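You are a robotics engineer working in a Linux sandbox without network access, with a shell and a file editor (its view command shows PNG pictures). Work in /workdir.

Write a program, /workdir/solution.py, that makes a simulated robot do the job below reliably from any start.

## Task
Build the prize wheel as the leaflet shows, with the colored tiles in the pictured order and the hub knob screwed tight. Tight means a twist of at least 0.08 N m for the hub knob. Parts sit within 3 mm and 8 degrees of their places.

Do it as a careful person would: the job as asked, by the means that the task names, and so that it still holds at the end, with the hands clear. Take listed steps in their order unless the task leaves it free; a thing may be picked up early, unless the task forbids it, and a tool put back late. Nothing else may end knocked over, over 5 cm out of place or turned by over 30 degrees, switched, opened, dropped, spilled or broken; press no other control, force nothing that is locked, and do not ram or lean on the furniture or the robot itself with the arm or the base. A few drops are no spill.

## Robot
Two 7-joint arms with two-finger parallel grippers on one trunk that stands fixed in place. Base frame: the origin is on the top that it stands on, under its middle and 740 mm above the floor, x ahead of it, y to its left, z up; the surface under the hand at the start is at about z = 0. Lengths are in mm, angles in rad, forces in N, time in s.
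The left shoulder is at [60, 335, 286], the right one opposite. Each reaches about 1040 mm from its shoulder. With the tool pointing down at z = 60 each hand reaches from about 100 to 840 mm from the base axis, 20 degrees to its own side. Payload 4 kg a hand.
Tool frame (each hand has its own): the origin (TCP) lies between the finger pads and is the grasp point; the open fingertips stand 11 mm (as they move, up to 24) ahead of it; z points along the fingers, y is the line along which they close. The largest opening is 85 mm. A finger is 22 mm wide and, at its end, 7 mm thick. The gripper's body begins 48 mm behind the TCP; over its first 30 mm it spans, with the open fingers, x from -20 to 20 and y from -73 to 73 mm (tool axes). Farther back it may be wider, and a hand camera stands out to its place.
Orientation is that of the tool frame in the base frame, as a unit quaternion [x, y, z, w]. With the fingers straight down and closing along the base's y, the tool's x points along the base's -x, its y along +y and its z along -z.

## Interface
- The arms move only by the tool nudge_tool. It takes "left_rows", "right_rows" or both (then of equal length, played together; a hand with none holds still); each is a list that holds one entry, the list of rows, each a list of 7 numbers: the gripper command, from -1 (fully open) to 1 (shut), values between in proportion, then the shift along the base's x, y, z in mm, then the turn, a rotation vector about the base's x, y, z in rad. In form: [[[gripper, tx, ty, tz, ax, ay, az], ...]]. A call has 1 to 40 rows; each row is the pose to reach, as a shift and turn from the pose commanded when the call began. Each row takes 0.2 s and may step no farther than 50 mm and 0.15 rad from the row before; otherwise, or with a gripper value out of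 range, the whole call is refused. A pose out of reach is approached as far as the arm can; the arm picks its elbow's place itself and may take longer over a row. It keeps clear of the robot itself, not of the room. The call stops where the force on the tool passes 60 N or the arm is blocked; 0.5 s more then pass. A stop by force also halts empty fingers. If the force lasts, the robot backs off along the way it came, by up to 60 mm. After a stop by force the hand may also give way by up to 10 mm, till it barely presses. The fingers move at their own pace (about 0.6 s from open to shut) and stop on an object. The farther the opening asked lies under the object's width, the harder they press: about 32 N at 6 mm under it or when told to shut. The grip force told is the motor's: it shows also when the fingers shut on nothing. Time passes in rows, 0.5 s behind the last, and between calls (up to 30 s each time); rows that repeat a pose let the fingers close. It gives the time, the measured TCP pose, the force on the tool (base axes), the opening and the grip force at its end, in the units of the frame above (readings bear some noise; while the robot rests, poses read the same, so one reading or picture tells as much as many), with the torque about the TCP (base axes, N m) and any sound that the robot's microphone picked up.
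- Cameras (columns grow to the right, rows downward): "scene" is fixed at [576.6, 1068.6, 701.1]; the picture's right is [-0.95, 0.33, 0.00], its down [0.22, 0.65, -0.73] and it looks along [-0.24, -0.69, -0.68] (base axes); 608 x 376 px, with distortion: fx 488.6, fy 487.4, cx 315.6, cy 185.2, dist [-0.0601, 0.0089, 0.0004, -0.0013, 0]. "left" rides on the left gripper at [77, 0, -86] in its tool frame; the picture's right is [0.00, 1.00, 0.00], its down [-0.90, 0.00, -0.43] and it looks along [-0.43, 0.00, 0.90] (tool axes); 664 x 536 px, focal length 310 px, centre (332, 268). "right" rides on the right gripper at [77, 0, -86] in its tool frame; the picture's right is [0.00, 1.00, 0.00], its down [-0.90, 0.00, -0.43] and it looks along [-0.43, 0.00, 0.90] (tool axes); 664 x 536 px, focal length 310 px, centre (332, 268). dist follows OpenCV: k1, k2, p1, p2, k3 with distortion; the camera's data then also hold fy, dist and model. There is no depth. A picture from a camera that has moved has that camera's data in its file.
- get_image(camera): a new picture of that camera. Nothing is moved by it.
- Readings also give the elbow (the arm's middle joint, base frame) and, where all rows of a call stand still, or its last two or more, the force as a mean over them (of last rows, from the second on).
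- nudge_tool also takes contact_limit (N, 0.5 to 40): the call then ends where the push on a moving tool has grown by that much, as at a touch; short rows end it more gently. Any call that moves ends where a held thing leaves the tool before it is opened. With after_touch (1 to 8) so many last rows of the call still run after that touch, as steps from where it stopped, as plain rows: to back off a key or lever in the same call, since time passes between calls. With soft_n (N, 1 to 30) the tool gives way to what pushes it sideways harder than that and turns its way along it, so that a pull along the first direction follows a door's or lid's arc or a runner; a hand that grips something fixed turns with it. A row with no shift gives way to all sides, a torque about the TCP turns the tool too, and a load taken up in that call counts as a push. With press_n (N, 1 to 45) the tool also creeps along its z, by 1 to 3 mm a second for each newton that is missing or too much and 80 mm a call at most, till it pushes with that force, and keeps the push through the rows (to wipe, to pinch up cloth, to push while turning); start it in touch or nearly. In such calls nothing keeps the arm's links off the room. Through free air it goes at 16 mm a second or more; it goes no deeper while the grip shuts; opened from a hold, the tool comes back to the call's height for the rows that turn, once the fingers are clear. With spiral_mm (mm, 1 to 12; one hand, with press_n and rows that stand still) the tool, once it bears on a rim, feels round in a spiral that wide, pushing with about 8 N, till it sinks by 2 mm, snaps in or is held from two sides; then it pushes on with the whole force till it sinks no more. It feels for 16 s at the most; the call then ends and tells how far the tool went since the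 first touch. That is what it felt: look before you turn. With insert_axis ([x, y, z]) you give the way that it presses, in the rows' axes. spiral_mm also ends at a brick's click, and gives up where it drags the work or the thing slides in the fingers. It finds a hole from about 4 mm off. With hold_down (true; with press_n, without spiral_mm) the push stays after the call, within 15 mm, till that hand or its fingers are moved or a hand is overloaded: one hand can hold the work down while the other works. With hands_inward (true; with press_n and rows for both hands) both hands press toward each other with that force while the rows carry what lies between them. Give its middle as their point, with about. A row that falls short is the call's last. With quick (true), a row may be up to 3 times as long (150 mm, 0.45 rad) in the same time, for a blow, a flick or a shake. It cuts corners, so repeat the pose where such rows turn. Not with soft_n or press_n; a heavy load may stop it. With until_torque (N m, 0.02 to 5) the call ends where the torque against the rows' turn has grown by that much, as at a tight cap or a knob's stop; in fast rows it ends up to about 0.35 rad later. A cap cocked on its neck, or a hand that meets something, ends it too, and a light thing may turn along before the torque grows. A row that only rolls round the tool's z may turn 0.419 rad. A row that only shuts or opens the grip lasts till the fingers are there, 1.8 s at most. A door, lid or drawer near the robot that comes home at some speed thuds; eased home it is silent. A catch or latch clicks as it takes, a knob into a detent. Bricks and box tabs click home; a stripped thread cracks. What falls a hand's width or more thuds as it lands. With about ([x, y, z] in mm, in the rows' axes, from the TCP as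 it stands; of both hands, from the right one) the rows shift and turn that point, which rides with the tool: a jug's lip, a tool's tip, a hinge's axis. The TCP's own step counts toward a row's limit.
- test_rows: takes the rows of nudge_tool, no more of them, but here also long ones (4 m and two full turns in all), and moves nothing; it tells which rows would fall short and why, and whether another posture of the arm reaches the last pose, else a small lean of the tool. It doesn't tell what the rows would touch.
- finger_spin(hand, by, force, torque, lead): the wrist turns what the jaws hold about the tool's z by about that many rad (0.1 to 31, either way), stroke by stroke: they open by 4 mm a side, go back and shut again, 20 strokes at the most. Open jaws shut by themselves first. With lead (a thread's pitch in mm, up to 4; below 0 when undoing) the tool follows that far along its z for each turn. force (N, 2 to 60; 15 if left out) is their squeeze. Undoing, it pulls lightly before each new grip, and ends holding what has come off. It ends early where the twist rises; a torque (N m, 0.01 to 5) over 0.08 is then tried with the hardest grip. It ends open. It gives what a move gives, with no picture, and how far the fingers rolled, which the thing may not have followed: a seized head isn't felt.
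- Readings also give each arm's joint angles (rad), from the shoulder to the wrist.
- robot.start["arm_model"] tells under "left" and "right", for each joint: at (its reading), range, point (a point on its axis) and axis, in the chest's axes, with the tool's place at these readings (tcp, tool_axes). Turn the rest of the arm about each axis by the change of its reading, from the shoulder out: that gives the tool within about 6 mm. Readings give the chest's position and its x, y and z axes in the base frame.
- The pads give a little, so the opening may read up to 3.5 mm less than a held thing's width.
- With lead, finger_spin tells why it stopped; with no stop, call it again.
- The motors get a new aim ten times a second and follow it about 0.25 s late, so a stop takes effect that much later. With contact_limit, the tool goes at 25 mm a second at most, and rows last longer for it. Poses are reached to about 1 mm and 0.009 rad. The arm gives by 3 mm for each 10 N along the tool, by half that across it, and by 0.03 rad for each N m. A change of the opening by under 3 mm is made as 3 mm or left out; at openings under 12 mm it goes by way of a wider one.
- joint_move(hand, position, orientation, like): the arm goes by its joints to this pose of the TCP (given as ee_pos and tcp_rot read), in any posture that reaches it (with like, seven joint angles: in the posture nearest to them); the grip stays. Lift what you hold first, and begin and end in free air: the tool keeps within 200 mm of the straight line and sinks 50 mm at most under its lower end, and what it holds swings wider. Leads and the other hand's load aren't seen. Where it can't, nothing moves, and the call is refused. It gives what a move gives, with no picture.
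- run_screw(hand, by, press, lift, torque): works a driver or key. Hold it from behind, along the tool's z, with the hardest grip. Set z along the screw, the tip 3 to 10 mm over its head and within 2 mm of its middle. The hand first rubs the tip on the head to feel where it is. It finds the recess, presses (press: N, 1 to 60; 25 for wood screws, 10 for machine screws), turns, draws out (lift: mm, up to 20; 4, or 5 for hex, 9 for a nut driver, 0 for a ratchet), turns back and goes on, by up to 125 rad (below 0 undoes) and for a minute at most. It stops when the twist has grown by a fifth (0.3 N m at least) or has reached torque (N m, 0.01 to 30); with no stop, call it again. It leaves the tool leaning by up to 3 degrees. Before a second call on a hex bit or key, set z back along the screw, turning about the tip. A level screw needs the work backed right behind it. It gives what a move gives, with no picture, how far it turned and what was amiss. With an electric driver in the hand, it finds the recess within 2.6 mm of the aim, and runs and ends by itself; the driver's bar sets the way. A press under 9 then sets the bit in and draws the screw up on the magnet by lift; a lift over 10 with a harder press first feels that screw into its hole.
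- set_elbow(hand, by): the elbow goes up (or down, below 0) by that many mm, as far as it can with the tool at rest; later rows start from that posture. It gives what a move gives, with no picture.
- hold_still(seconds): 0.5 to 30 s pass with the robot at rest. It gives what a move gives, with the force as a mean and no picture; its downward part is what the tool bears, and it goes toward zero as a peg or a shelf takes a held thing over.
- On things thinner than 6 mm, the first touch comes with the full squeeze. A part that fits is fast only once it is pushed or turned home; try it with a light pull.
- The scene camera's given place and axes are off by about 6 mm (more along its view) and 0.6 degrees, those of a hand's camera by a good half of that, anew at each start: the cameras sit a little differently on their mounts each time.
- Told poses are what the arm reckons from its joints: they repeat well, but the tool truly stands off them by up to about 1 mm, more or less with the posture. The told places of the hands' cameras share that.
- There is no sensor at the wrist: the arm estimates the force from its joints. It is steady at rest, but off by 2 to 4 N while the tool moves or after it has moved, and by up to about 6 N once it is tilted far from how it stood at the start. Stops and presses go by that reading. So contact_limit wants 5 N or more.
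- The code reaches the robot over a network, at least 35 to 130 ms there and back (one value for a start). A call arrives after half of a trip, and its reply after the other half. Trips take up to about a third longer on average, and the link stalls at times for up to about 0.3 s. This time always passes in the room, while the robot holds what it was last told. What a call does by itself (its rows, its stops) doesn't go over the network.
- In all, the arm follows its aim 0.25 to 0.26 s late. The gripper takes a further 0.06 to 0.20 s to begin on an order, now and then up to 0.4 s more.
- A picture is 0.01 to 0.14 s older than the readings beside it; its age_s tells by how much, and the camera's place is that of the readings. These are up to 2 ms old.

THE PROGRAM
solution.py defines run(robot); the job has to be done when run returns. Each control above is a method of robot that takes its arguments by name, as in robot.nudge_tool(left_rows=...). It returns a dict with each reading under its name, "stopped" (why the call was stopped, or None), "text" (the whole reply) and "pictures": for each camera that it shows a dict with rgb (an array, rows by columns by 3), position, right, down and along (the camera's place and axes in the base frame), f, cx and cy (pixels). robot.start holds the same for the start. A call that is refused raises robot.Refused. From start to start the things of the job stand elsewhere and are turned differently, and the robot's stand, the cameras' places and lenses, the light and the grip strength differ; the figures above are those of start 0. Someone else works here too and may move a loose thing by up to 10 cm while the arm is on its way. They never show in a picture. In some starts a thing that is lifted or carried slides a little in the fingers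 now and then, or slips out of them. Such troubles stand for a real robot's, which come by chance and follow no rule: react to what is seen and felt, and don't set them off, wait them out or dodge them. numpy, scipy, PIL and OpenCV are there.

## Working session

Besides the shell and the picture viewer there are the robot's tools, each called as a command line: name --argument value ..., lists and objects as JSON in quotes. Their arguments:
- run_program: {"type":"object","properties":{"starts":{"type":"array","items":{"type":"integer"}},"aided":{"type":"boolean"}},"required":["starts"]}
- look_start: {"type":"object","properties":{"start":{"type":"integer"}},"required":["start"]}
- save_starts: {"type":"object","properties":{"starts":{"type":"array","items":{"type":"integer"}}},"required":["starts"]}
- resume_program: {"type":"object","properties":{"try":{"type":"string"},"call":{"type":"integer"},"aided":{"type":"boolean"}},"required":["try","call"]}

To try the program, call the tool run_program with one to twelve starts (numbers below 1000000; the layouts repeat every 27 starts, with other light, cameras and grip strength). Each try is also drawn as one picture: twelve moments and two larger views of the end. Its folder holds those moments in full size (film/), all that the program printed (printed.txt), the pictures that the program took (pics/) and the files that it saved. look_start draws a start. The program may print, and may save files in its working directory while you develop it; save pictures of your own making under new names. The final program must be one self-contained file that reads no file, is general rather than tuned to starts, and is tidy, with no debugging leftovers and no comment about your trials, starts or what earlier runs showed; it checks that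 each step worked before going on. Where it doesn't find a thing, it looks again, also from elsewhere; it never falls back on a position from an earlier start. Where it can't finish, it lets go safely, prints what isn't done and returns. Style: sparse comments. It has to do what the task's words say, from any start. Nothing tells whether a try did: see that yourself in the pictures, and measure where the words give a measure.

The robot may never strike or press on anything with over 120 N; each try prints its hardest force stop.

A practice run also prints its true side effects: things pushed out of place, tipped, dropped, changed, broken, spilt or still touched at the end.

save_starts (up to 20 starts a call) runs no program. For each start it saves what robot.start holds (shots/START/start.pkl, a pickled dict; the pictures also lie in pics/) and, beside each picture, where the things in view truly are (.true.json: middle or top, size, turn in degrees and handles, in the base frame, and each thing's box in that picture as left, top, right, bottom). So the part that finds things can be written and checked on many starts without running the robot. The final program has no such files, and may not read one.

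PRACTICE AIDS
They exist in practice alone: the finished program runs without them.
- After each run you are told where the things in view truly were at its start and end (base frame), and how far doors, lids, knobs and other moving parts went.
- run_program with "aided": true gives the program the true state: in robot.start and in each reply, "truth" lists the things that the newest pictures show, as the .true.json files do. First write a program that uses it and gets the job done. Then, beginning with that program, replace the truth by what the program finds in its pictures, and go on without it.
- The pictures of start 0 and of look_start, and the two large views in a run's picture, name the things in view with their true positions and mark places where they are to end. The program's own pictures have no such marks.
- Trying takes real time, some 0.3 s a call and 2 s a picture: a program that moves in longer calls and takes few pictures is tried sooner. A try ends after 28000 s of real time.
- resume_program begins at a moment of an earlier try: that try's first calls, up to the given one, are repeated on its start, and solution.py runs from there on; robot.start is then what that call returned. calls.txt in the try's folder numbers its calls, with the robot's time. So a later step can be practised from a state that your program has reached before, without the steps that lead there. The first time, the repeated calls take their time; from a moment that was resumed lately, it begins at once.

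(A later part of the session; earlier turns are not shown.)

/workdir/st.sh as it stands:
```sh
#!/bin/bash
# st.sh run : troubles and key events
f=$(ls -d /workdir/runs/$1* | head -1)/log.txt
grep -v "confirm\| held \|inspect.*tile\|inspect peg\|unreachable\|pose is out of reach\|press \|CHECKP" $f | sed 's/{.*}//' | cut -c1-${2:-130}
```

resume_program --try "034_start87" --call 358

```text
start 87: the program ran to its end; ended at 1473 s after 799 calls; force stops 0; side effects: none; picture: runs/038_start87/film.png
truly, at the start (base frame, mm): prize wheel foot middle [384.0, 316.0, 36.0], turned -118.0 degrees; ball bearing middle [435.0, 675.0, 15.0], turned -142.0 degrees; wooden wheel middle [584.0, 500.0, 16.0], turned -135.0 degrees; prize tile middle [294.0, 130.0, 7.0], turned -161.0 degrees; brass peg middle [470.0, 647.0, 27.0], turned -135.0 degrees; prize tile middle [158.0, 252.0, 7.0], turned -134.0 degrees; brass peg middle [442.0, 619.0, 27.0], turned -135.0 degrees; prize tile middle [147.0, 125.0, 7.0], turned -131.0 degrees; brass peg middle [414.0, 590.0, 27.0], turned -135.0 degrees; prize tile middle [216.0, 51.0, 7.0], turned -113.0 degrees; brass peg middle [385.0, 562.0, 27.0], turned -135.0 degrees; prize tile middle [223.0, 203.0, 7.0], turned -125.0 degrees; brass peg middle [357.0, 534.0, 27.0], turned -135.0 degrees; prize tile middle [24.0, 202.0, 7.0], turned -134.0 degrees; brass peg middle [329.0, 506.0, 27.0], turned -135.0 degrees; nylon washer middle [391.0, 627.0, 17.0], turned -135.0 degrees
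truly, at the end (base frame, mm): prize wheel foot middle [384.0, 316.0, 36.0], turned -118.0 degrees; wooden wheel middle [399.0, 347.0, 41.0], turned -115.0 degrees; prize tile middle [404.0, 289.0, 37.0], turned 5.0 degrees; brass peg middle [455.0, 519.0, 4.0], turned 172.0 degrees; prize tile middle [453.0, 322.0, 37.0], turned 65.0 degrees; brass peg middle [498.0, 554.0, 4.0], turned 167.0 degrees; prize tile middle [448.0, 381.0, 37.0], turned 125.0 degrees; prize tile middle [395.0, 406.0, 37.0], turned -175.0 degrees; brass peg middle [522.0, 333.0, 4.0], turned -154.0 degrees; prize tile middle [347.0, 372.0, 37.0], turned -115.0 degrees; brass peg middle [292.0, 135.0, 4.0], turned -120.0 degrees; prize tile middle [351.0, 313.0, 37.0], turned -56.0 degrees; brass peg middle [586.0, 504.0, 4.0], turned 150.0 degrees; nylon washer middle [400.0, 347.0, 59.0], turned -55.0 degrees; pointer post middle [342.0, 235.0, 46.0], turned 62.0 degrees; red pointer middle [350.0, 250.0, 79.0], turned -118.0 degrees
Not in place: peg, peg, peg, peg, peg, peg.
```

```bash
cd /workdir; ./st.sh 038 120 | grep -v " touch \| plan \| in peg\|slipped" | head -150
```

```text
[468 v3] taken peg [328.64 505.59  26.38] yaw 44.9 tilt 0.2 sup 0.65/59 [ 0.14 -0.13 -0.2 ]
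[472 v3] DROPPED peg [368.9 362.3 150.3] yaw -10.3 tilt 179.8
[478 v5] recognise peg True [352.28 390.28  47.4 ] yaw -35.4 tilt 87.1
[494 v7] TROUBLE the fingers missed the peg
[498 v9] recognise peg True [359.26 384.59  45.71] yaw -32.2 tilt 87.1
[498 v9] TROUBLE the peg can't be taken up
[507 v11] recognise peg True [359.22 384.88  46.51] yaw -31.7 tilt 87.1
[520 v14] taken peg [359.02 383.18  43.34] yaw -31.7 tilt 87.3 sup 0.59/86 [ 0.02 -0.29  2.07]
[535 v17] recognise peg True [506.33 513.81   4.17] yaw -29.2 tilt 87.1
[548 v19] TROUBLE something is in the way of the peg
[554 v21] recognise peg True [506.31 513.88   4.15] yaw -29.7 tilt 87.1
[565 v23] TROUBLE something is in the way of the peg
[567 v23] TROUBLE something is in the way of the peg
[567 v23] GAVE UP peg
[575 v26] taken peg [357.68 533.53  26.41] yaw 45.0 tilt 0.1 sup 0.68/59 [-0.66  0.17 -0.07]
[579 v26] DROPPED peg [441.2 371.7 150.1] yaw 77.5 tilt 179.7
[584 v28] recognise peg True [506.39 514.13   4.19] yaw -26.5 tilt 87.1
[599 v31] taken peg [507.83 512.27   1.64] yaw -28.7 tilt 87.0 sup 0.72/90 [-0.22 -0.19  2.67]
[613 v34] recognise peg True [428.54 470.68   4.17] yaw -133.2 tilt 87.1
[625 v37] taken peg [430.56 471.57   2.26] yaw -132.0 tilt 85.4 sup 0.45/86 [0.83 0.22 2.1 ]
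[656 v44] recognise peg True [456.37 219.8    4.09] yaw 38.1 tilt 87.1
[677 v46] TROUBLE the fingers missed the peg
[682 v48] recognise peg True [456.35 221.97   4.17] yaw 39.4 tilt 87.1
[702 v51] taken peg [456.7  221.3    5.39] yaw 38.9 tilt 87.7 sup 0.65/97 [-0.36 -0.12  0.15]
[718 v54] recognise peg True [288.06 131.31   3.92] yaw 55.1 tilt 87.1
[729 v57] taken peg [287.2  131.78   1.47] yaw 55.5 tilt 87.3 sup 0.77/96 [-0.79 -0.09  1.51]
[741 v58] TROUBLE the fingers missed the peg
[741 v58] GAVE UP peg
[751 v61] taken peg [386.35 561.46  25.96] yaw 45.1 tilt 0.1 sup 0.83/59 [-0.24 -0.   -0.23]
[756 v61]     left nudge_tool  F [-0.2, 3.3, -0.3] gap 24.00 ['heard: thud']
[756 v61] DROPPED peg [481.2 402.1 150.1] yaw 72.9 tilt 179.8
[761 v63] recognise peg True [583.4  503.29   4.13] yaw -29.8 tilt 87.1
[774 v65] TROUBLE something is in the way of the peg
[780 v67] recognise peg True [582.58 503.42   4.15] yaw -29.8 tilt 87.1
[791 v69] TROUBLE something is in the way of the peg
[797 v71] recognise peg True [582.6  503.24   4.12] yaw -29.3 tilt 87.1
[808 v73] TROUBLE something is in the way of the peg
[814 v75] recognise peg True [521.7  333.55   3.57] yaw -147.0 tilt 81.7
[814 v75] TROUBLE the peg can't be taken up
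[831 v77] recognise peg True [522.65 333.22   4.21] yaw -147.6 tilt 87.1
[831 v77] TROUBLE the peg can't be taken up
[843 v77] TROUBLE the peg can't be taken up
[843 v77] GAVE UP peg
[851 v80] taken peg [414.66 589.96  25.85] yaw 44.8 tilt 0.1 sup 0.60/59 [-0.07 -0.18  0.04]
[855 v80]     left nudge_tool  F [0.0, 2.7, -0.5] gap 24.00 ['heard: thud']
[855 v80] DROPPED peg [439.  438.1 150.4] yaw 95.7 tilt 179.9
[860 v82] recognise peg True [583.37 503.13   4.17] yaw -30.8 tilt 87.1
[872 v84] TROUBLE something is in the way of the peg
[878 v86] recognise peg True [582.65 503.32   4.08] yaw -30.0 tilt 87.1
[890 v88] TROUBLE something is in the way of the peg
[896 v90] recognise peg True [582.64 503.34   4.15] yaw -29.4 tilt 87.1
[907 v92] TROUBLE something is in the way of the peg
[914 v94] recognise peg True [582.81 503.47   4.23] yaw -29.6 tilt 87.1
[925 v96] TROUBLE something is in the way of the peg
[932 v98] recognise peg True [582.85 503.48   4.14] yaw -29.1 tilt 87.1
[944 v100] TROUBLE something is in the way of the peg
[946 v100] TROUBLE something is in the way of the peg
[946 v100] GAVE UP peg
[955 v103] taken peg [442.98 618.47  25.98] yaw 45.3 tilt 0.1 sup 0.85/58 [0.08 0.15 0.2 ]
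[958 v103]     left nudge_tool  F [1.2, 2.1, -0.4] gap 24.00 ['heard: thud']
[958 v103] DROPPED peg [426.5 553.6 150.7] yaw 132.1 tilt 179.9
[964 v105] recognise peg True [498.43 553.69   4.25] yaw -8.5 tilt 87.1
[964 v105] TROUBLE the peg can't be taken up
[976 v107] recognise peg True [453.04 431.93  17.34] yaw -30.2 tilt 164.5
[976 v107] TROUBLE the peg can't be taken up
[983 v109] recognise peg True [583.25 502.54   4.1 ] yaw -31.7 tilt 87.1
[996 v111] recognise peg True [582.89 503.01   4.16] yaw -29.2 tilt 87.1
[996 v111] TROUBLE the peg can't be taken up
[1007 v113] recognise peg True [583.   503.06   4.11] yaw -32.0 tilt 87.1
[1020 v115] recognise peg True [583.17 503.09   4.15] yaw -29.6 tilt 87.1
[1036 v118] taken peg [583.13 502.64   3.34] yaw -29.0 tilt 87.2 sup 0.50/52 [-0.44 -0.27  0.35]
[1052 v121] recognise peg True [521.5 335.5   4.1] yaw -151.4 tilt 87.1
[1058 v123] recognise peg True [454.07 431.95  20.28] yaw 168.8 tilt 164.8
[1058 v123] TROUBLE the peg can't be taken up
[1064 v123] TROUBLE the peg can't be taken up
[1064 v123] GAVE UP peg
[1073 v126] taken peg [470.97 646.38  25.91] yaw 45.2 tilt 0.1 sup 0.76/61 [-0.11  0.06 -0.6 ]
[1078 v126]     left nudge_tool  F [1.6, -0.2, -1.0] gap 24.00 ['heard: thud']
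[1078 v126] DROPPED peg [444.2 499.  149.9] yaw 87.6 tilt 175.4
[1083 v128] recognise peg True [453.53 432.68  19.01] yaw -146.6 tilt 164.8
[1089 v130] recognise peg True [498.59 553.85   4.12] yaw 170.9 tilt 87.1
[1098 v132] recognise peg True [524.66 592.35   4.15] yaw -31.2 tilt 87.1
[1112 v135] taken peg [523.56 590.69   0.06] yaw -31.0 tilt 86.8 sup 0.67/97 [-0.81  0.13  2.61]
[1124 v136] TROUBLE the peg can't be taken up
[1128 v138] recognise peg True [454.83 519.     4.09] yaw 163.9 tilt 87.1
[1140 v140] TROUBLE something is in the way of the peg
[1146 v142] recognise peg True [453.41 432.85  19.04] yaw -145.9 tilt 165.1
[1146 v142] TROUBLE the peg can't be taken up
[1154 v144] recognise peg True [454.97 519.04   4.21] yaw 163.4 tilt 87.1
[1167 v146] TROUBLE something is in the way of the peg
[1169 v146] TROUBLE something is in the way of the peg
[1169 v146] GAVE UP peg
[1177 v149] taken washer [391.94 628.4   17.73] yaw 45.2 tilt 0.3 sup 0.79/118 [-0.28 -0.02 -0.01]
[1182 v149] DROPPED washer [412.5 384.3 123.9] yaw 101.2 tilt 179.8
[1188 v151] recognise washer True [412.23 537.28   6.11] yaw 0.0 tilt 0.0
[1198 v153] TROUBLE something is in the way of the washer
[1204 v155] recognise washer True [412.15 537.38   5.9 ] yaw 1.6 tilt 19.1
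[1212 v158] taken washer [412.68 537.35   6.04] yaw 1.5 tilt 18.7 sup 0.85/126 [-0.22 -0.01  0.05]
[1224 v161] in washer True [ 0.33 -0.16 -0.16] yaw 0.2 tilt 0.2
[1231 v163] inspect washer 0.79 0.94 [0.49 0.26 0.85] 0.20
[1238 v166] taken knob [348.76 584.98  28.12] yaw 44.8 tilt 0.1 sup 0.99/106 [ 0.15 -0.02 -0.34]
[1243 v166] DROPPED knob [401.5 358.2 134.6] yaw 126.9 tilt 179.7
[1249 v168] recognise knob True [405.99 404.9   56.23] yaw 0.0 tilt 0.0
[1256 v171] taken knob [405.11 405.42  57.33] yaw 0.2 tilt 0.3 sup 0.67/105 [ 0.67  0.   -0.01]
[1265 v174] in knob True [-0.29  0.3   7.63] yaw 0.1 tilt 0.8
[1270 v176] inspect knob 0.90 0.95 [0.15 0.14 7.16] 0.52
[1270 v176] TROUBLE skip screwing
[1280 v179] taken post [231.62 441.2   44.17] yaw -135.5 tilt 0.2 sup 0.84/123 [ 0.12 -0.08 -0.23]
[1284 v179]     left nudge_tool  F [0.2, 1.5, -0.6] gap 28.10 ['heard: thud']
[1284 v179] DROPPED post [304.6 370.8 171.5] yaw 11.9 tilt 175.9
[1290 v181] recognise post True [244.93 388.03   5.96] yaw -30.1 tilt 89.5
[1299 v184] taken post [246.3  388.17   7.57] yaw -73.5 tilt 89.0 sup 0.75/139 [0.36 0.03 0.05]
[1316 v187] recognise post True [205.85  70.88   6.42] yaw -119.7 tilt 89.8
[1325 v190] taken post [206.92  70.66   7.34] yaw -119.7 tilt 88.6 sup 0.86/134 [-0.11 -0.02 -0.08]
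[1342 v193] recognise post True [206.24  70.11   6.84] yaw -60.1 tilt 89.8
[1351 v196] taken post [206.21  70.16   6.54] yaw -154.9 tilt 89.5 sup 0.83/125 [-0.38  0.06  0.24]
[1365 v199] in post True [-0.1  -0.09  0.05] yaw 0.0 tilt 0.5
[1371 v201] inspect post 0.89 0.87 [ 0.02 -0.    1.61] 0.58
[1381 v204] taken pointer [176.43 377.05  22.55] yaw -138.6 tilt 0.3 sup 0.84/228 [0.59 0.1  0.28]
[1384 v204]     left nudge_tool  F [0.0, 1.4, 0.0] gap 37.90 ['heard: thud']
[1384 v204] DROPPED pointer [278.  334.7 129.8] yaw 54.2 tilt 155.4
[1391 v206] recognise pointer True [224.94 379.25   5.94] yaw 124.1 tilt 0.0
[1401 v209] taken pointer [226.06 378.76   6.48] yaw 123.2 tilt 0.0 sup 0.83/225 [-0.02  0.2   0.1 ]
[1414 v212] in pointer True [-0.29  0.54  0.1 ] yaw 0.0 tilt 0.3
[1420 v214] inspect pointer 0.47 0.90 [1.32 2.57 0.03] 2.40
[1427 v217] taken pointer [345.05 240.77  82.23] yaw -118.1 tilt 2.0 sup 0.56/168 [ 0.52  0.   -0.27]
[1437 v220] in pointer True [0.16 0.2  0.53] yaw 0.1 tilt 0.2
[1443 v222] inspect pointer 0.40 0.65 [0.18 1.17 1.28] 7.38
[1446 v224] recognise pointer True [344.82 239.51  80.97] yaw -117.6 tilt 8.9
[1453 v227] taken pointer [345.24 240.17  81.14] yaw -117.3 tilt 8.2 sup 0.70/165 [0.01 0.03 0.11]
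[1463 v230] in pointer True [-0.31  0.16 -0.08] yaw -0.1 tilt 0.1
[1469 v232] inspect pointer 0.93 0.88 [ 0.08 -0.48  0.34] 5.04
```

```bash
cd /workdir; grep -v "unreach\|pose is out\|CHECK" runs/038*/log.txt | sed -n '/478 v5/,/831 v77/p' | sed 's/{.*}//; s/ yaw / y/; s/ tilt / t/' | cut -c1-135 | grep -v "confirm wheel" | head -90
```

```text
[478 v5] recognise peg True [352.28 390.28  47.4 ] y-35.4 t87.1
[478 v5] plan peg 21.42 [10.64 18.44 14.  ] y60.0 t90.0 9.60
[487 v6] confirm peg [352.58 390.91  49.59] y-34.4 t86.8 sup 0.65/140 0.64
[488 v7] confirm peg [352.91 391.31  50.51] y-34.4 t87.2 sup 0.71/274 0.73
[494 v7] TROUBLE the fingers missed the peg
[498 v9] recognise peg True [359.26 384.59  45.71] y-32.2 t87.1
[498 v9] TROUBLE the peg can't be taken up
[507 v11] recognise peg True [359.22 384.88  46.51] y-31.7 t87.1
[507 v11] plan peg 23.49 [10.6  18.37 15.86] y60.0 t95.0 9.60
[515 v12] confirm peg [358.89 383.98  44.52] y-31.5 t87.2 sup 0.68/129 0.66
[516 v13] confirm peg [358.64 383.38  43.3 ] y-31.5 t87.2 sup 0.64/250 0.57
[520 v14] taken peg [359.02 383.18  43.34] y-31.7 t87.3 sup 0.59/86 [ 0.02 -0.29  2.07]
[525 v15] held peg 0.82 0.89 [-0.15  0.02  1.36] [-0. -0. -0.] [ 0.   -0.01 -0.01]
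[535 v17] recognise peg True [506.33 513.81   4.17] y-29.2 t87.1
[535 v17] plan peg 23.24 [10.81 18.72 18.01] y60.0 t115.0 9.60
[543 v18] confirm peg [506.49 513.27  -0.81] y-29.0 t87.1 sup 0.84/145 0.84
[545 v19] confirm peg [506.6 513.    0. ] y-28.5 t87.0 sup 0.73/285 0.71
[548 v19] TROUBLE something is in the way of the peg
[554 v21] recognise peg True [506.31 513.88   4.15] y-29.7 t87.1
[554 v21] plan peg 23.34 [10.81 18.72 18.01] y60.0 t115.0 9.60
[561 v22] confirm peg [506.56 513.54  -1.17] y-28.9 t86.9 sup 0.84/143 0.83
[562 v23] confirm peg [506.77 513.18  -0.91] y-28.4 t86.9 sup 0.73/285 0.67
[565 v23] TROUBLE something is in the way of the peg
[567 v23] TROUBLE something is in the way of the peg
[567 v23] GAVE UP peg
[567 v23] plan peg 2.56 [ 0.    0.   31.29] y60.0 t180.0 9.60
[570 v24] confirm peg [357.35 534.18  26.16] y45.0 t0.1 sup 0.80/86 0.81
[571 v25] confirm peg [357.61 533.67  26.36] y45.0 t0.1 sup 0.77/175 0.86
[575 v26] taken peg [357.68 533.53  26.41] y45.0 t0.1 sup 0.68/59 [-0.66  0.17 -0.07]
[579 v26] DROPPED peg [441.2 371.7 150.1] y77.5 t179.7
[580 v26] TROUBLE the peg slipped out
[584 v28] recognise peg True [506.39 514.13   4.19] y-26.5 t87.1
[584 v28] plan peg 18.23 [10.48 18.16 17.7 ] y60.0 t100.0 9.60
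[594 v29] confirm peg [506.15 513.49   0.59] y-27.9 t87.1 sup 0.72/127 0.66
[595 v30] confirm peg [506.54 513.06   1.69] y-28.7 t86.8 sup 0.71/167 0.74
[599 v31] taken peg [507.83 512.27   1.64] y-28.7 t87.0 sup 0.72/90 [-0.22 -0.19  2.67]
[603 v32] held peg 0.74 0.83 [ 0.09 -0.01 -1.13] [ 0. -0.  0.] [ 0.   -0.   -0.01]
[613 v34] recognise peg True [428.54 470.68   4.17] y-133.2 t87.1
[613 v34] plan peg 22.10 [10.59 18.35 19.88] y-120.0 t120.0 9.60
[620 v35] confirm peg [429.16 470.49   2.44] y-132.7 t86.3 sup 0.58/133 0.56
[622 v36] confirm peg [429.16 470.18   2.37] y-132.2 t85.6 sup 0.54/259 0.50
[625 v37] taken peg [430.56 471.57   2.26] y-132.0 t85.4 sup 0.45/86 [0.83 0.22 2.1 ]
[636 v38] held peg 0.45 0.61 [-1.7   0.08  0.99] [-0.07 -0.   -0.13] [-0.06  0.   -0.11]
[637 v39] held peg 0.66 0.66 [-0.05  0.08  0.06] [-0.08 -0.   -0.13] [-0.08 -0.01 -0.13]
[641 v39] touch peg [-0.08 -0.83  6.41] [-0.6, 1.3, 1.0]
[642 v39] press peg 10 [ 0.42 -0.63  5.61] [-1.2, 2.5, 8.9]
[644 v39] press peg 18 [ 0.42 -1.63  3.91] [-0.7, 0.9, 16.5]
[644 v40] held peg 0.69 0.67 [ 0.58 -0.28 -0.34] [ 0.04 -0.    0.08] [ 0.04 -0.01  0.08]
[644 v40] in peg True [ 0.7  -1.72  3.85] y0.1 t0.9
[651 v42] inspect peg 0.40 0.15 [0.04 0.75 2.12] 0.40
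[656 v44] recognise peg True [456.37 219.8    4.09] y38.1 t87.1
[656 v44] plan peg 20.04 [ 10.64 -18.44  14.  ] y-60.0 t90.0 9.60
[670 v45] confirm peg [456.26 219.57   8.78] y38.1 t87.0 sup 0.85/140 0.84
[671 v46] confirm peg [456.01 220.08   7.2 ] y38.8 t87.6 sup 0.80/277 0.77
[677 v46] TROUBLE the fingers missed the peg
[682 v48] recognise peg True [456.35 221.97   4.17] y39.4 t87.1
[682 v48] plan peg 19.77 [ 10.64 -18.44  14.  ] y-60.0 t90.0 9.60
[697 v49] confirm peg [456.69 221.03   5.89] y38.4 t87.1 sup 0.90/140 0.90
[698 v50] confirm peg [456.57 221.14   5.36] y39.2 t87.8 sup 0.82/278 0.73
[702 v51] taken peg [456.7  221.3    5.39] y38.9 t87.7 sup 0.65/97 [-0.36 -0.12  0.15]
[707 v52] held peg 0.76 0.90 [0.04 0.11 2.43] [-0. -0.  0.] [-0.   -0.01  0.08]
[718 v54] recognise peg True [288.06 131.31   3.92] y55.1 t87.1
[718 v54] plan peg 20.54 [ 18.44 -10.64  14.  ] y-30.0 t90.0 9.60
[724 v55] confirm peg [287.63 131.54   1.45] y55.1 t87.1 sup 0.74/140 0.74
[725 v56] confirm peg [287.3  131.71   1.45] y55.2 t87.1 sup 0.76/279 0.77
[729 v57] taken peg [287.2  131.78   1.47] y55.5 t87.3 sup 0.77/96 [-0.79 -0.09  1.51]
[734 v58] held peg 0.88 0.89 [-0.   -0.05 -0.69] [ 0.  0. -0.] [ 0.    0.01 -0.03]
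[741 v58] TROUBLE the fingers missed the peg
[741 v58] GAVE UP peg
[741 v58] plan peg 2.55 [ 0.    0.   31.29] y60.0 t180.0 9.60
[747 v59] confirm peg [385.66 561.82  26.18] y45.0 t0.1 sup 0.86/85 0.87
[748 v60] confirm peg [385.98 561.52  25.91] y45.0 t0.0 sup 0.83/175 0.78
[751 v61] taken peg [386.35 561.46  25.96] y45.1 t0.1 sup 0.83/59 [-0.24 -0.   -0.23]
[756 v61]     left nudge_tool  F [-0.2, 3.3, -0.3] gap 24.00 ['heard: thud']
[756 v61] DROPPED peg [481.2 402.1 150.1] y72.9 t179.8
[757 v61] TROUBLE the peg slipped out
[761 v63] recognise peg True [583.4  503.29   4.13] y-29.8 t87.1
[761 v63] plan peg 20.90 [10.3  17.83 21.7 ] y60.0 t125.0 9.60
[770 v64] confirm peg [583.25 502.62  -0.38] y-29.4 t87.1 sup 0.92/148 0.94
[772 v65] confirm peg [583.43 502.62  -4.68] y-29.3 t87.2 sup 0.83/296 0.82
[774 v65] TROUBLE something is in the way of the peg
[780 v67] recognise peg True [582.58 503.42   4.15] y-29.8 t87.1
[780 v67] plan peg 20.91 [10.3  17.83 21.7 ] y60.0 t125.0 9.60
[787 v68] confirm peg [583.28 502.77  -0.72] y-29.4 t87.1 sup 0.91/148 0.91
[789 v69] confirm peg [583.3  502.6   -5.27] y-29.2 t87.1 sup 0.87/294 0.82
[791 v69] TROUBLE something is in the way of the peg
[797 v71] recognise peg True [582.6  503.24   4.12] y-29.3 t87.1
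[797 v71] plan peg 20.79 [10.3  17.83 21.7 ] y60.0 t125.0 9.60
[804 v72] confirm peg [582.95 502.88   0.11] y-29.1 t87.0 sup 0.89/147 0.89
[806 v73] confirm peg [583.13 502.68  -2.01] y-29.1 t87.1 sup 0.84/295 0.79
```

```bash
cd /workdir; ls; cat mk.sh; wc -l dev/*; cat dev/a_head.py dev/b_shape.py dev/c_parts.py
```

```text
P6.pkl
__pycache__
col.py
col2.py
dev
dev_old
dev_old2
ev.py
fake.py
geo.py
grid.py
kn.py
lg.sh
m1.py
m2.py
m3.py
meas.py
mk.sh
mont.py
off.py
pics
resume.txt
runs
shots
solution.py
st.sh
start0
sub.py
t.txt
t1.py
t2.py
t3.py
tr.py
v
v1.py
v2.py
#!/bin/bash
cd /workdir/dev; cat a_head.py b_shape.py c_parts.py d_view.py e_arm.py f_find.py g_job.py "$@" > ../solution.py; python3 -m py_compile ../solution.py
   110 dev/a_head.py
   138 dev/b_shape.py
    46 dev/base.py
   110 dev/c_parts.py
   230 dev/d_view.py
   109 dev/dbg.py
    34 dev/drop.py
    33 dev/e1.py
   205 dev/e_arm.py
   108 dev/f_find.py
   766 dev/g_job.py
    65 dev/kin.py
    64 dev/x1.py
    16 dev/x2.py
     9 dev/x3.py
    29 dev/x4.py
     9 dev/y1.py
     3 dev/y2.py
    21 dev/y3.py
     2 dev/z1.py
  2107 total
"""Builds the prize wheel: bearing, wheel, tiles, pegs, washer, knob, post, pointer."""
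from contextlib import suppress
from dataclasses import dataclass
from functools import cached_property, lru_cache, partial
from heapq import heapify, heappop, heappush
from itertools import product

import cv2
import numpy as np
from scipy.spatial.transform import Rotation as Rot

PI = np.pi
EX, EY, EZ = np.eye(3)


# ---------------------------------------------------------------- geometry

def rotm(v):
    return cv2.Rodrigues(np.asarray(v, float))[0]


def rotv(R):
    return Rot.from_matrix(R).as_rotvec()


def wrap(a, period=2 * PI):
    return (a + period / 2) % period - period / 2


def unit(v):
    return v / np.linalg.norm(v, axis=-1, keepdims=True)


def norm(v):
    return float(np.linalg.norm(v))


def heading(v):
    return float(np.arctan2(v[1], v[0]))


def polar(r, a, z=0.0):
    return np.array([r * np.cos(a), r * np.sin(a), z])


def swing(a, b):
    """The least rotation that takes the direction a to b."""
    axis = np.cross(a, b)
    if norm(axis) < 1e-9:
        return np.eye(3) if a @ b > 0 else rotm(PI * unit(np.cross(a, [0.6, 0.8, 0.1])))
    return rotm(unit(axis) * np.arctan2(norm(axis), a @ b))


def frame(y):
    """Axes with that y, the x level and the z upward."""
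    x = unit(np.cross(y, EZ))
    return np.c_[x, y, np.cross(x, y)]


class Pose:
    def __init__(self, p=(0, 0, 0), R=None):
        self.p = np.array(p, float)
        self.R = np.eye(3) if R is None else np.array(R, float)

    def __call__(self, X):
        return np.asarray(X, float) @ self.R.T + self.p

    def __mul__(self, other):
        return Pose(self(other.p), self.R @ other.R)

    def inv(self):
        return Pose(-self.R.T @ self.p, self.R.T)

    def shifted(self, d):
        return Pose(self.p + d, self.R)

    def raised(self, height):
        return self.shifted(EZ * height)

    def turned(self, R, about=None):
        about = self.p if about is None else about
        return Pose(about + R @ (self.p - about), R @ self.R)

    @property
    def yaw(self):
        return heading(self.R[:, 0])

    @property
    def axis(self):
        return self.R[:, 2]

    @property
    def tilt(self):
        return float(np.arccos(np.clip(self.R[2, 2], -1, 1)))

    def levelled(self):
        return self.turned(swing(self.axis, EZ))


def between(a, b, s):
    return Pose(a.p + s * (b.p - a.p), rotm(s * rotv(b.R @ a.R.T)) @ a.R)


def angle(a, b):
    return norm(rotv(a.R @ b.R.T))


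def flat(x, y, z, yaw=0.0):
    return Pose((x, y, z), rotm(EZ * yaw))


# ---------------------------------------------------------------- shapes

class Shape:
    """A part as convex solids, and the edges by which it is found in a picture."""

    def __init__(self, step=1.5, brass=False, smooth=False):
        self.step, self.brass, self.smooth = step, brass, smooth
        self.solids, self.barrels = [], []
        self.points, self.tangents = np.zeros((0, 3)), np.zeros((0, 3))
        self.weights, self.shades = np.zeros(0), np.zeros(0)

    def add(self, points, tangents, weight, shade=0):
        """An edge; its shade is 1 where it is known to be lighter on its right, and -1 on its left."""
        if weight:
            self.shades = np.r_[self.shades, np.full(len(points), shade)]
            self.points = np.r_[self.points, points]
            self.tangents = np.r_[self.tangents, np.broadcast_to(tangents, points.shape)]
            self.weights = np.r_[self.weights, np.full(len(points), weight)]
        return self

    def line(self, a, b, weight=1.0):
        a, b = np.array(a, float), np.array(b, float)
        n = max(1, round(norm(b - a) / self.step))
        return self.add(a + (b - a) * ((np.arange(n) + 0.5) / n)[:, None], unit(b - a), weight)

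    def loop(self, corners, z, weight=1.0):
        for a, b in zip(corners, np.roll(corners, -1, 0)):
            self.line([*a, z], [*b, z], weight)
        return self

    def ring(self, r, z, at=(0, 0), weight=1.0, shade=0):
        a = np.linspace(0, 2 * PI, max(16, round(2 * PI * r / self.step)), endpoint=False)
        c, s = np.cos(a), np.sin(a)
        return self.add(np.c_[at[0] + r * c, at[1] + r * s, 0 * a + z], np.c_[-s, c, 0 * a], weight, shade)

    def solid(self, corners, z0, z1, taper=1.0):
        low = np.c_[corners, np.full(len(corners), z0)]
        high = np.c_[taper * low[:, :2], np.full(len(corners), z1)]
        normals = unit(np.cross(np.roll(low, -1, 0) - low, high - low))
        self.solids.append((np.r_[normals, [EZ, -EZ]], np.r_[(normals * low).sum(1), z1, -z0], np.r_[low, high]))
        return self

    def prism(self, corners, z0, z1, top=1.0, bottom=1.0, sides=1.0):
        for c in corners:
            self.line([*c, z0], [*c, z1], sides)
        return self.solid(corners, z0, z1).loop(corners, z1, top).loop(corners, z0, bottom)

    def cylinder(self, r, z0, z1, at=(0, 0), top=1.0, bottom=1.0, sides=1.0):
        if sides:
            self.barrels.append((np.array([*at, 0.0]), r, r, z0, z1, sides))
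        return self.solid(polygon(r, 24) + at, z0, z1).ring(r, z1, at, top).ring(r, z0, at, bottom)

    def lathe(self, *profile):
        """A turned body through these radii and heights."""
        for (r0, z0), (r1, z1) in zip(profile, profile[1:]):
            self.barrels.append((np.zeros(3), r0, r1, z0, z1, 1.0))
            self.solid(polygon(r0, 24), z0, z1, r1 / r0).ring(r0, z0)
        return self.ring(*profile[-1])

    def hides(self, points, eye):
        """Which of the points a solid hides from the eye (both in the shape's frame)."""
        hidden = np.zeros(len(points), bool)
        rays = eye - points
        for normals, offsets, _ in self.solids:
            room = offsets - 0.08 - points @ normals.T
            rate = rays @ normals.T
            t = room / np.where(np.abs(rate) < 1e-9, 1e-9, rate)
            hidden |= np.where(rate < 0, t, 0).max(1) < np.where(rate >= 0, t, 1).min(1)
        return hidden

    def edges(self, eye):
        P, T, W = [self.points], [self.tangents], [self.weights]
        for at, r0, r1, z0, z1, weight in self.barrels:
            d, r = (eye - at)[:2], r0 + (r1 - r0) * (eye[2] - z0) / (z1 - z0)
            if norm(d) > 1.3 * abs(r):
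                n = max(2, round((z1 - z0) / self.step))
                for a in heading(d) + np.arccos(r / norm(d)) * np.array([-1, 1]):
                    low, high = at + polar(r0, a, z0), at + polar(r1, a, z1)
                    P.append(low + np.outer((np.arange(n) + 0.5) / n, high - low))
                    T.append(np.tile(unit(high - low), (n, 1)))
                    W.append(np.full(n, weight))
        P, T, W = np.concatenate(P), np.concatenate(T), np.concatenate(W)
        shades = np.pad(self.shades, (0, len(W) - len(self.shades)))
        seen = ~self.hides(P, eye)
        return P[seen], T[seen], W[seen], shades[seen]

    @cached_property
    def patch(self):
        """The hulls of what shows the part's own colour."""
        return [hull for _, _, hull in self.solids]

    @cached_property
    def cloud(self):
        return np.concatenate([self.points[::2], *(hull for _, _, hull in self.solids)])

    @cached_property
    def radius(self):
        return float(np.linalg.norm(self.cloud, axis=1).max())

    @cached_property
    def middle(self):
        return (self.cloud.min(0) + self.cloud.max(0)) / 2

    @cached_property
    def extent(self):
        return float(np.linalg.norm(self.cloud - self.middle, axis=1).max())

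    @cached_property
    def girth(self):
        return float(np.linalg.norm((self.cloud - self.middle)[:, :2], axis=1).max())

    def grounded(self, pose):
        return pose.raised(-pose(self.cloud)[:, 2].min())

    def distance(self, points):
        """About how far the nearest of the points is from the solids; below 0 inside them."""
        return min((points @ normals.T - offsets).max(1).min() for normals, offsets, _ in self.solids)


def polygon(r, n):
    a = np.arange(n) * 2 * PI / n
    return r * np.c_[np.cos(a), np.sin(a)]


def box(x0, x1, y0, y1):
    return np.array([(x0, y0), (x1, y0), (x1, y1), (x0, y1)], float)


def clearance(shape, pose, others, most=12.0):
    """The room between a shape and the table or the other shapes."""
    points = pose(shape.cloud)
    room = min(most, points[:, 2].min())
    for other, at in others:
        near = points[np.linalg.norm(points - at.p, axis=1) < other.radius + 3 * most]
        if len(near):
            room = min(room, other.distance(at.inv()(near)), shape.distance((pose.inv() * at)(other.cloud)))
    return float(room)

# ---------------------------------------------------------------- the kit

# The leaflet's view from above, counter-clockwise from the pointer.
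TILE_ORDER = ("pink", "blue", "yellow", "purple", "green", "orange")

FOOT_TOP, SHOULDER, AXLE_TOP, POST_HOLE = 18.0, 57.5, 73.0, 126.0
POCKET_FLOOR, RIM_TOP, SOCKET_TOP, HUB_TOP, SOCKET_CIRCLE, TILE_CIRCLE = 5.0, 10.0, 17.0, 32.0, 92.5, 59.5
PEG_SLOTS = [(x, 0) for x in range(-100, 101, 40)]
STUDS = [(80, 42), (30, 42), (-30, 42)]


def foot_shape():
    s = Shape(2.5).cylinder(74.8, 0, 14, bottom=0.3, sides=0)
    s.prism(box(70, 143.8, -17.9, 17.9), 0, FOOT_TOP, bottom=0.3)
    s.step = 1.2
    s.loop(box(-4.4, 4.4, -4.4, 4.4) + (POST_HOLE, 0), FOOT_TOP)
    s.cylinder(3.9, FOOT_TOP, SHOULDER, top=0, bottom=0, sides=0.5)
    return s.cylinder(3, SHOULDER, AXLE_TOP, bottom=0, top=0.5)


def wheel_shape():
    s = Shape(3).solid(polygon(100, 24), 0, POCKET_FLOOR).ring(100, RIM_TOP).ring(84.7, RIM_TOP, weight=0.5)
    s.step = 1.4
    s.cylinder(17, POCKET_FLOOR, HUB_TOP, bottom=0.3, sides=0.5).ring(4.25, HUB_TOP)
    for at in polygon(SOCKET_CIRCLE, 6):
        s.cylinder(6.75, RIM_TOP, SOCKET_TOP, at, bottom=0, sides=0).ring(3.2, SOCKET_TOP, at)
    return s


def tile_shape():
    a = np.radians(np.linspace(-28.7, 28.7, 9))
    outline = np.r_[[(35.1, -17.8)], 83.8 * np.c_[np.cos(a), np.sin(a)], [(35.1, 17.8)]]
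    return Shape(1.5).prism(outline - (TILE_CIRCLE, 0), -6.5, 6.5, sides=0)


def post_shape():
    s = Shape(1.2).prism(box(-6.8, 6.8, -6.8, 6.8), -28, 28)
    tenon = box(-4, 4, -4, 4)
    return s.prism(tenon, 28, 39.4, bottom=0).prism(tenon, -39.4, -28, top=0)


def pointer_shape():
    s = Shape(1).prism([(-46, -0.6), (-12, -11.8), (11.8, -11.8), (11.8, 11.8), (-12, 11.8), (-46, 0.6)], -5.9, 5.9)
    return s.loop(box(-4.35, 4.35, -4.35, 4.35), 5.9).loop(box(-4.35, 4.35, -4.35, 4.35), -5.9)


def bearing_shape():
    """Its side mirrors the surroundings, so it is known by the light and dark rings on its faces."""
    s = Shape(0.9).cylinder(10.9, -3.5, 3.5, top=0.7, bottom=0.1, sides=0.1)
    for side in (-1, 1):
        for r, weight, shade in ((9.3, 1, 1), (6.0, 1, -1), (4.2, 0.3, 1)):
            s.ring(r, 3.5 * side, weight=weight, shade=shade * side)
    s.patch = Shape().solid(polygon(10.9, 24), 2.5, 3.5).patch
    return s


def long_rack_shape():
    s = Shape(3).prism(box(-135, 135, -25, 65), 0, 8, bottom=0.3, sides=0)
    s.step = 1.2
    for at in PEG_SLOTS:
        s.cylinder(7.2, 8, 20, at, top=0.3, bottom=0, sides=0).ring(4.7, 44.7, at)
    for at in STUDS:
        s.solid(polygon(6, 8) + at, 8, 15).solid(polygon(2.7, 8) + at, 15, 25)
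    return s


FOOT, WHEEL, TILE, POST, POINTER = foot_shape(), wheel_shape(), tile_shape(), post_shape(), pointer_shape()
BEARING = bearing_shape()
WASHER = Shape(0.9).cylinder(13, -2, 2).ring(4.4, 2, shade=1).ring(4.4, -2, shade=-1)
PEG = Shape(0.8, brass=True).cylinder(2.9, -19, 10.2, top=0).cylinder(4.7, 10.2, 17.7)
KNOB = Shape(1, smooth=True).lathe((8.9, -13), (8.9, -0.3), (15, 2.6), (14.8, 11.3), (13.8, 12.8))
LONG_RACK = long_rack_shape()
SHORT_RACK = Shape(2).prism(box(-75, 75, -22, 22), 0, 16, bottom=0.5)
ARM_BASE = Shape(10).cylinder(58, -290, 70)


def tip_reach(gap):
    """How far the fingertips stand ahead of the TCP."""
    return float(np.sqrt(57.15 ** 2 - (gap / 2 - 6) ** 2) - 32.85)


def pads_shape(gap):
    s, tip = Shape(1), tip_reach(gap)
    for side in (-1, 1):
        inner, outer = side * gap / 2, side * (gap / 2 + 6.6)
        s.solid(box(-11, 11, *sorted((inner, outer))), tip - 37.3, tip)
        for x, y in ((11, inner), (11, outer), (-11, inner)):
            s.line((x, y, tip - 36), (x, y, tip - 6))
        s.line((-6, inner, tip), (6, inner, tip)).line((-10, inner, tip - 37.3), (10, inner, tip - 37.3))
        s.line((11, inner, tip - 37.3), (11, outer, tip - 37.3))
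    return s


@lru_cache(None)
def hand_shape(gap, margin=0.0, camera=True):
    s, tip = Shape(2), tip_reach(gap)
    for side in (-1, 1):
        def span(a, b):
            return sorted((side * (gap / 2 + a), side * (gap / 2 + b)))
        s.prism(box(-11 - margin, 11 + margin, *span(-margin, 6.6 + margin)), tip - 38, tip - 3.5 + margin, 0, 0)
        s.prism(box(-8 - margin, 8 + margin, *span(-margin, 6.6 + margin)), tip - 3.5, tip + margin, 1, 0, 0)
        s.prism(box(-9, 9, *span(6, 14)), tip - 38, tip - 7, 0, 0)
        s.solid(box(-15, 15, *span(1, 22)), tip - 48, tip - 36)
        s.solid(box(-21, 21, *sorted((side * (gap / 2 - 3), side * min(gap / 2 + 42, 76)))), -90, tip - 44)
    s.step = 10
    s.prism(box(-38, 38, -45, 45), -130, -58, 1, 0)
    if camera:
        s.prism(box(30, 102, -25, 25), -120, -70, 1, 0).prism(polygon(50, 8), -340, -130, 0, 0)
    return s
```

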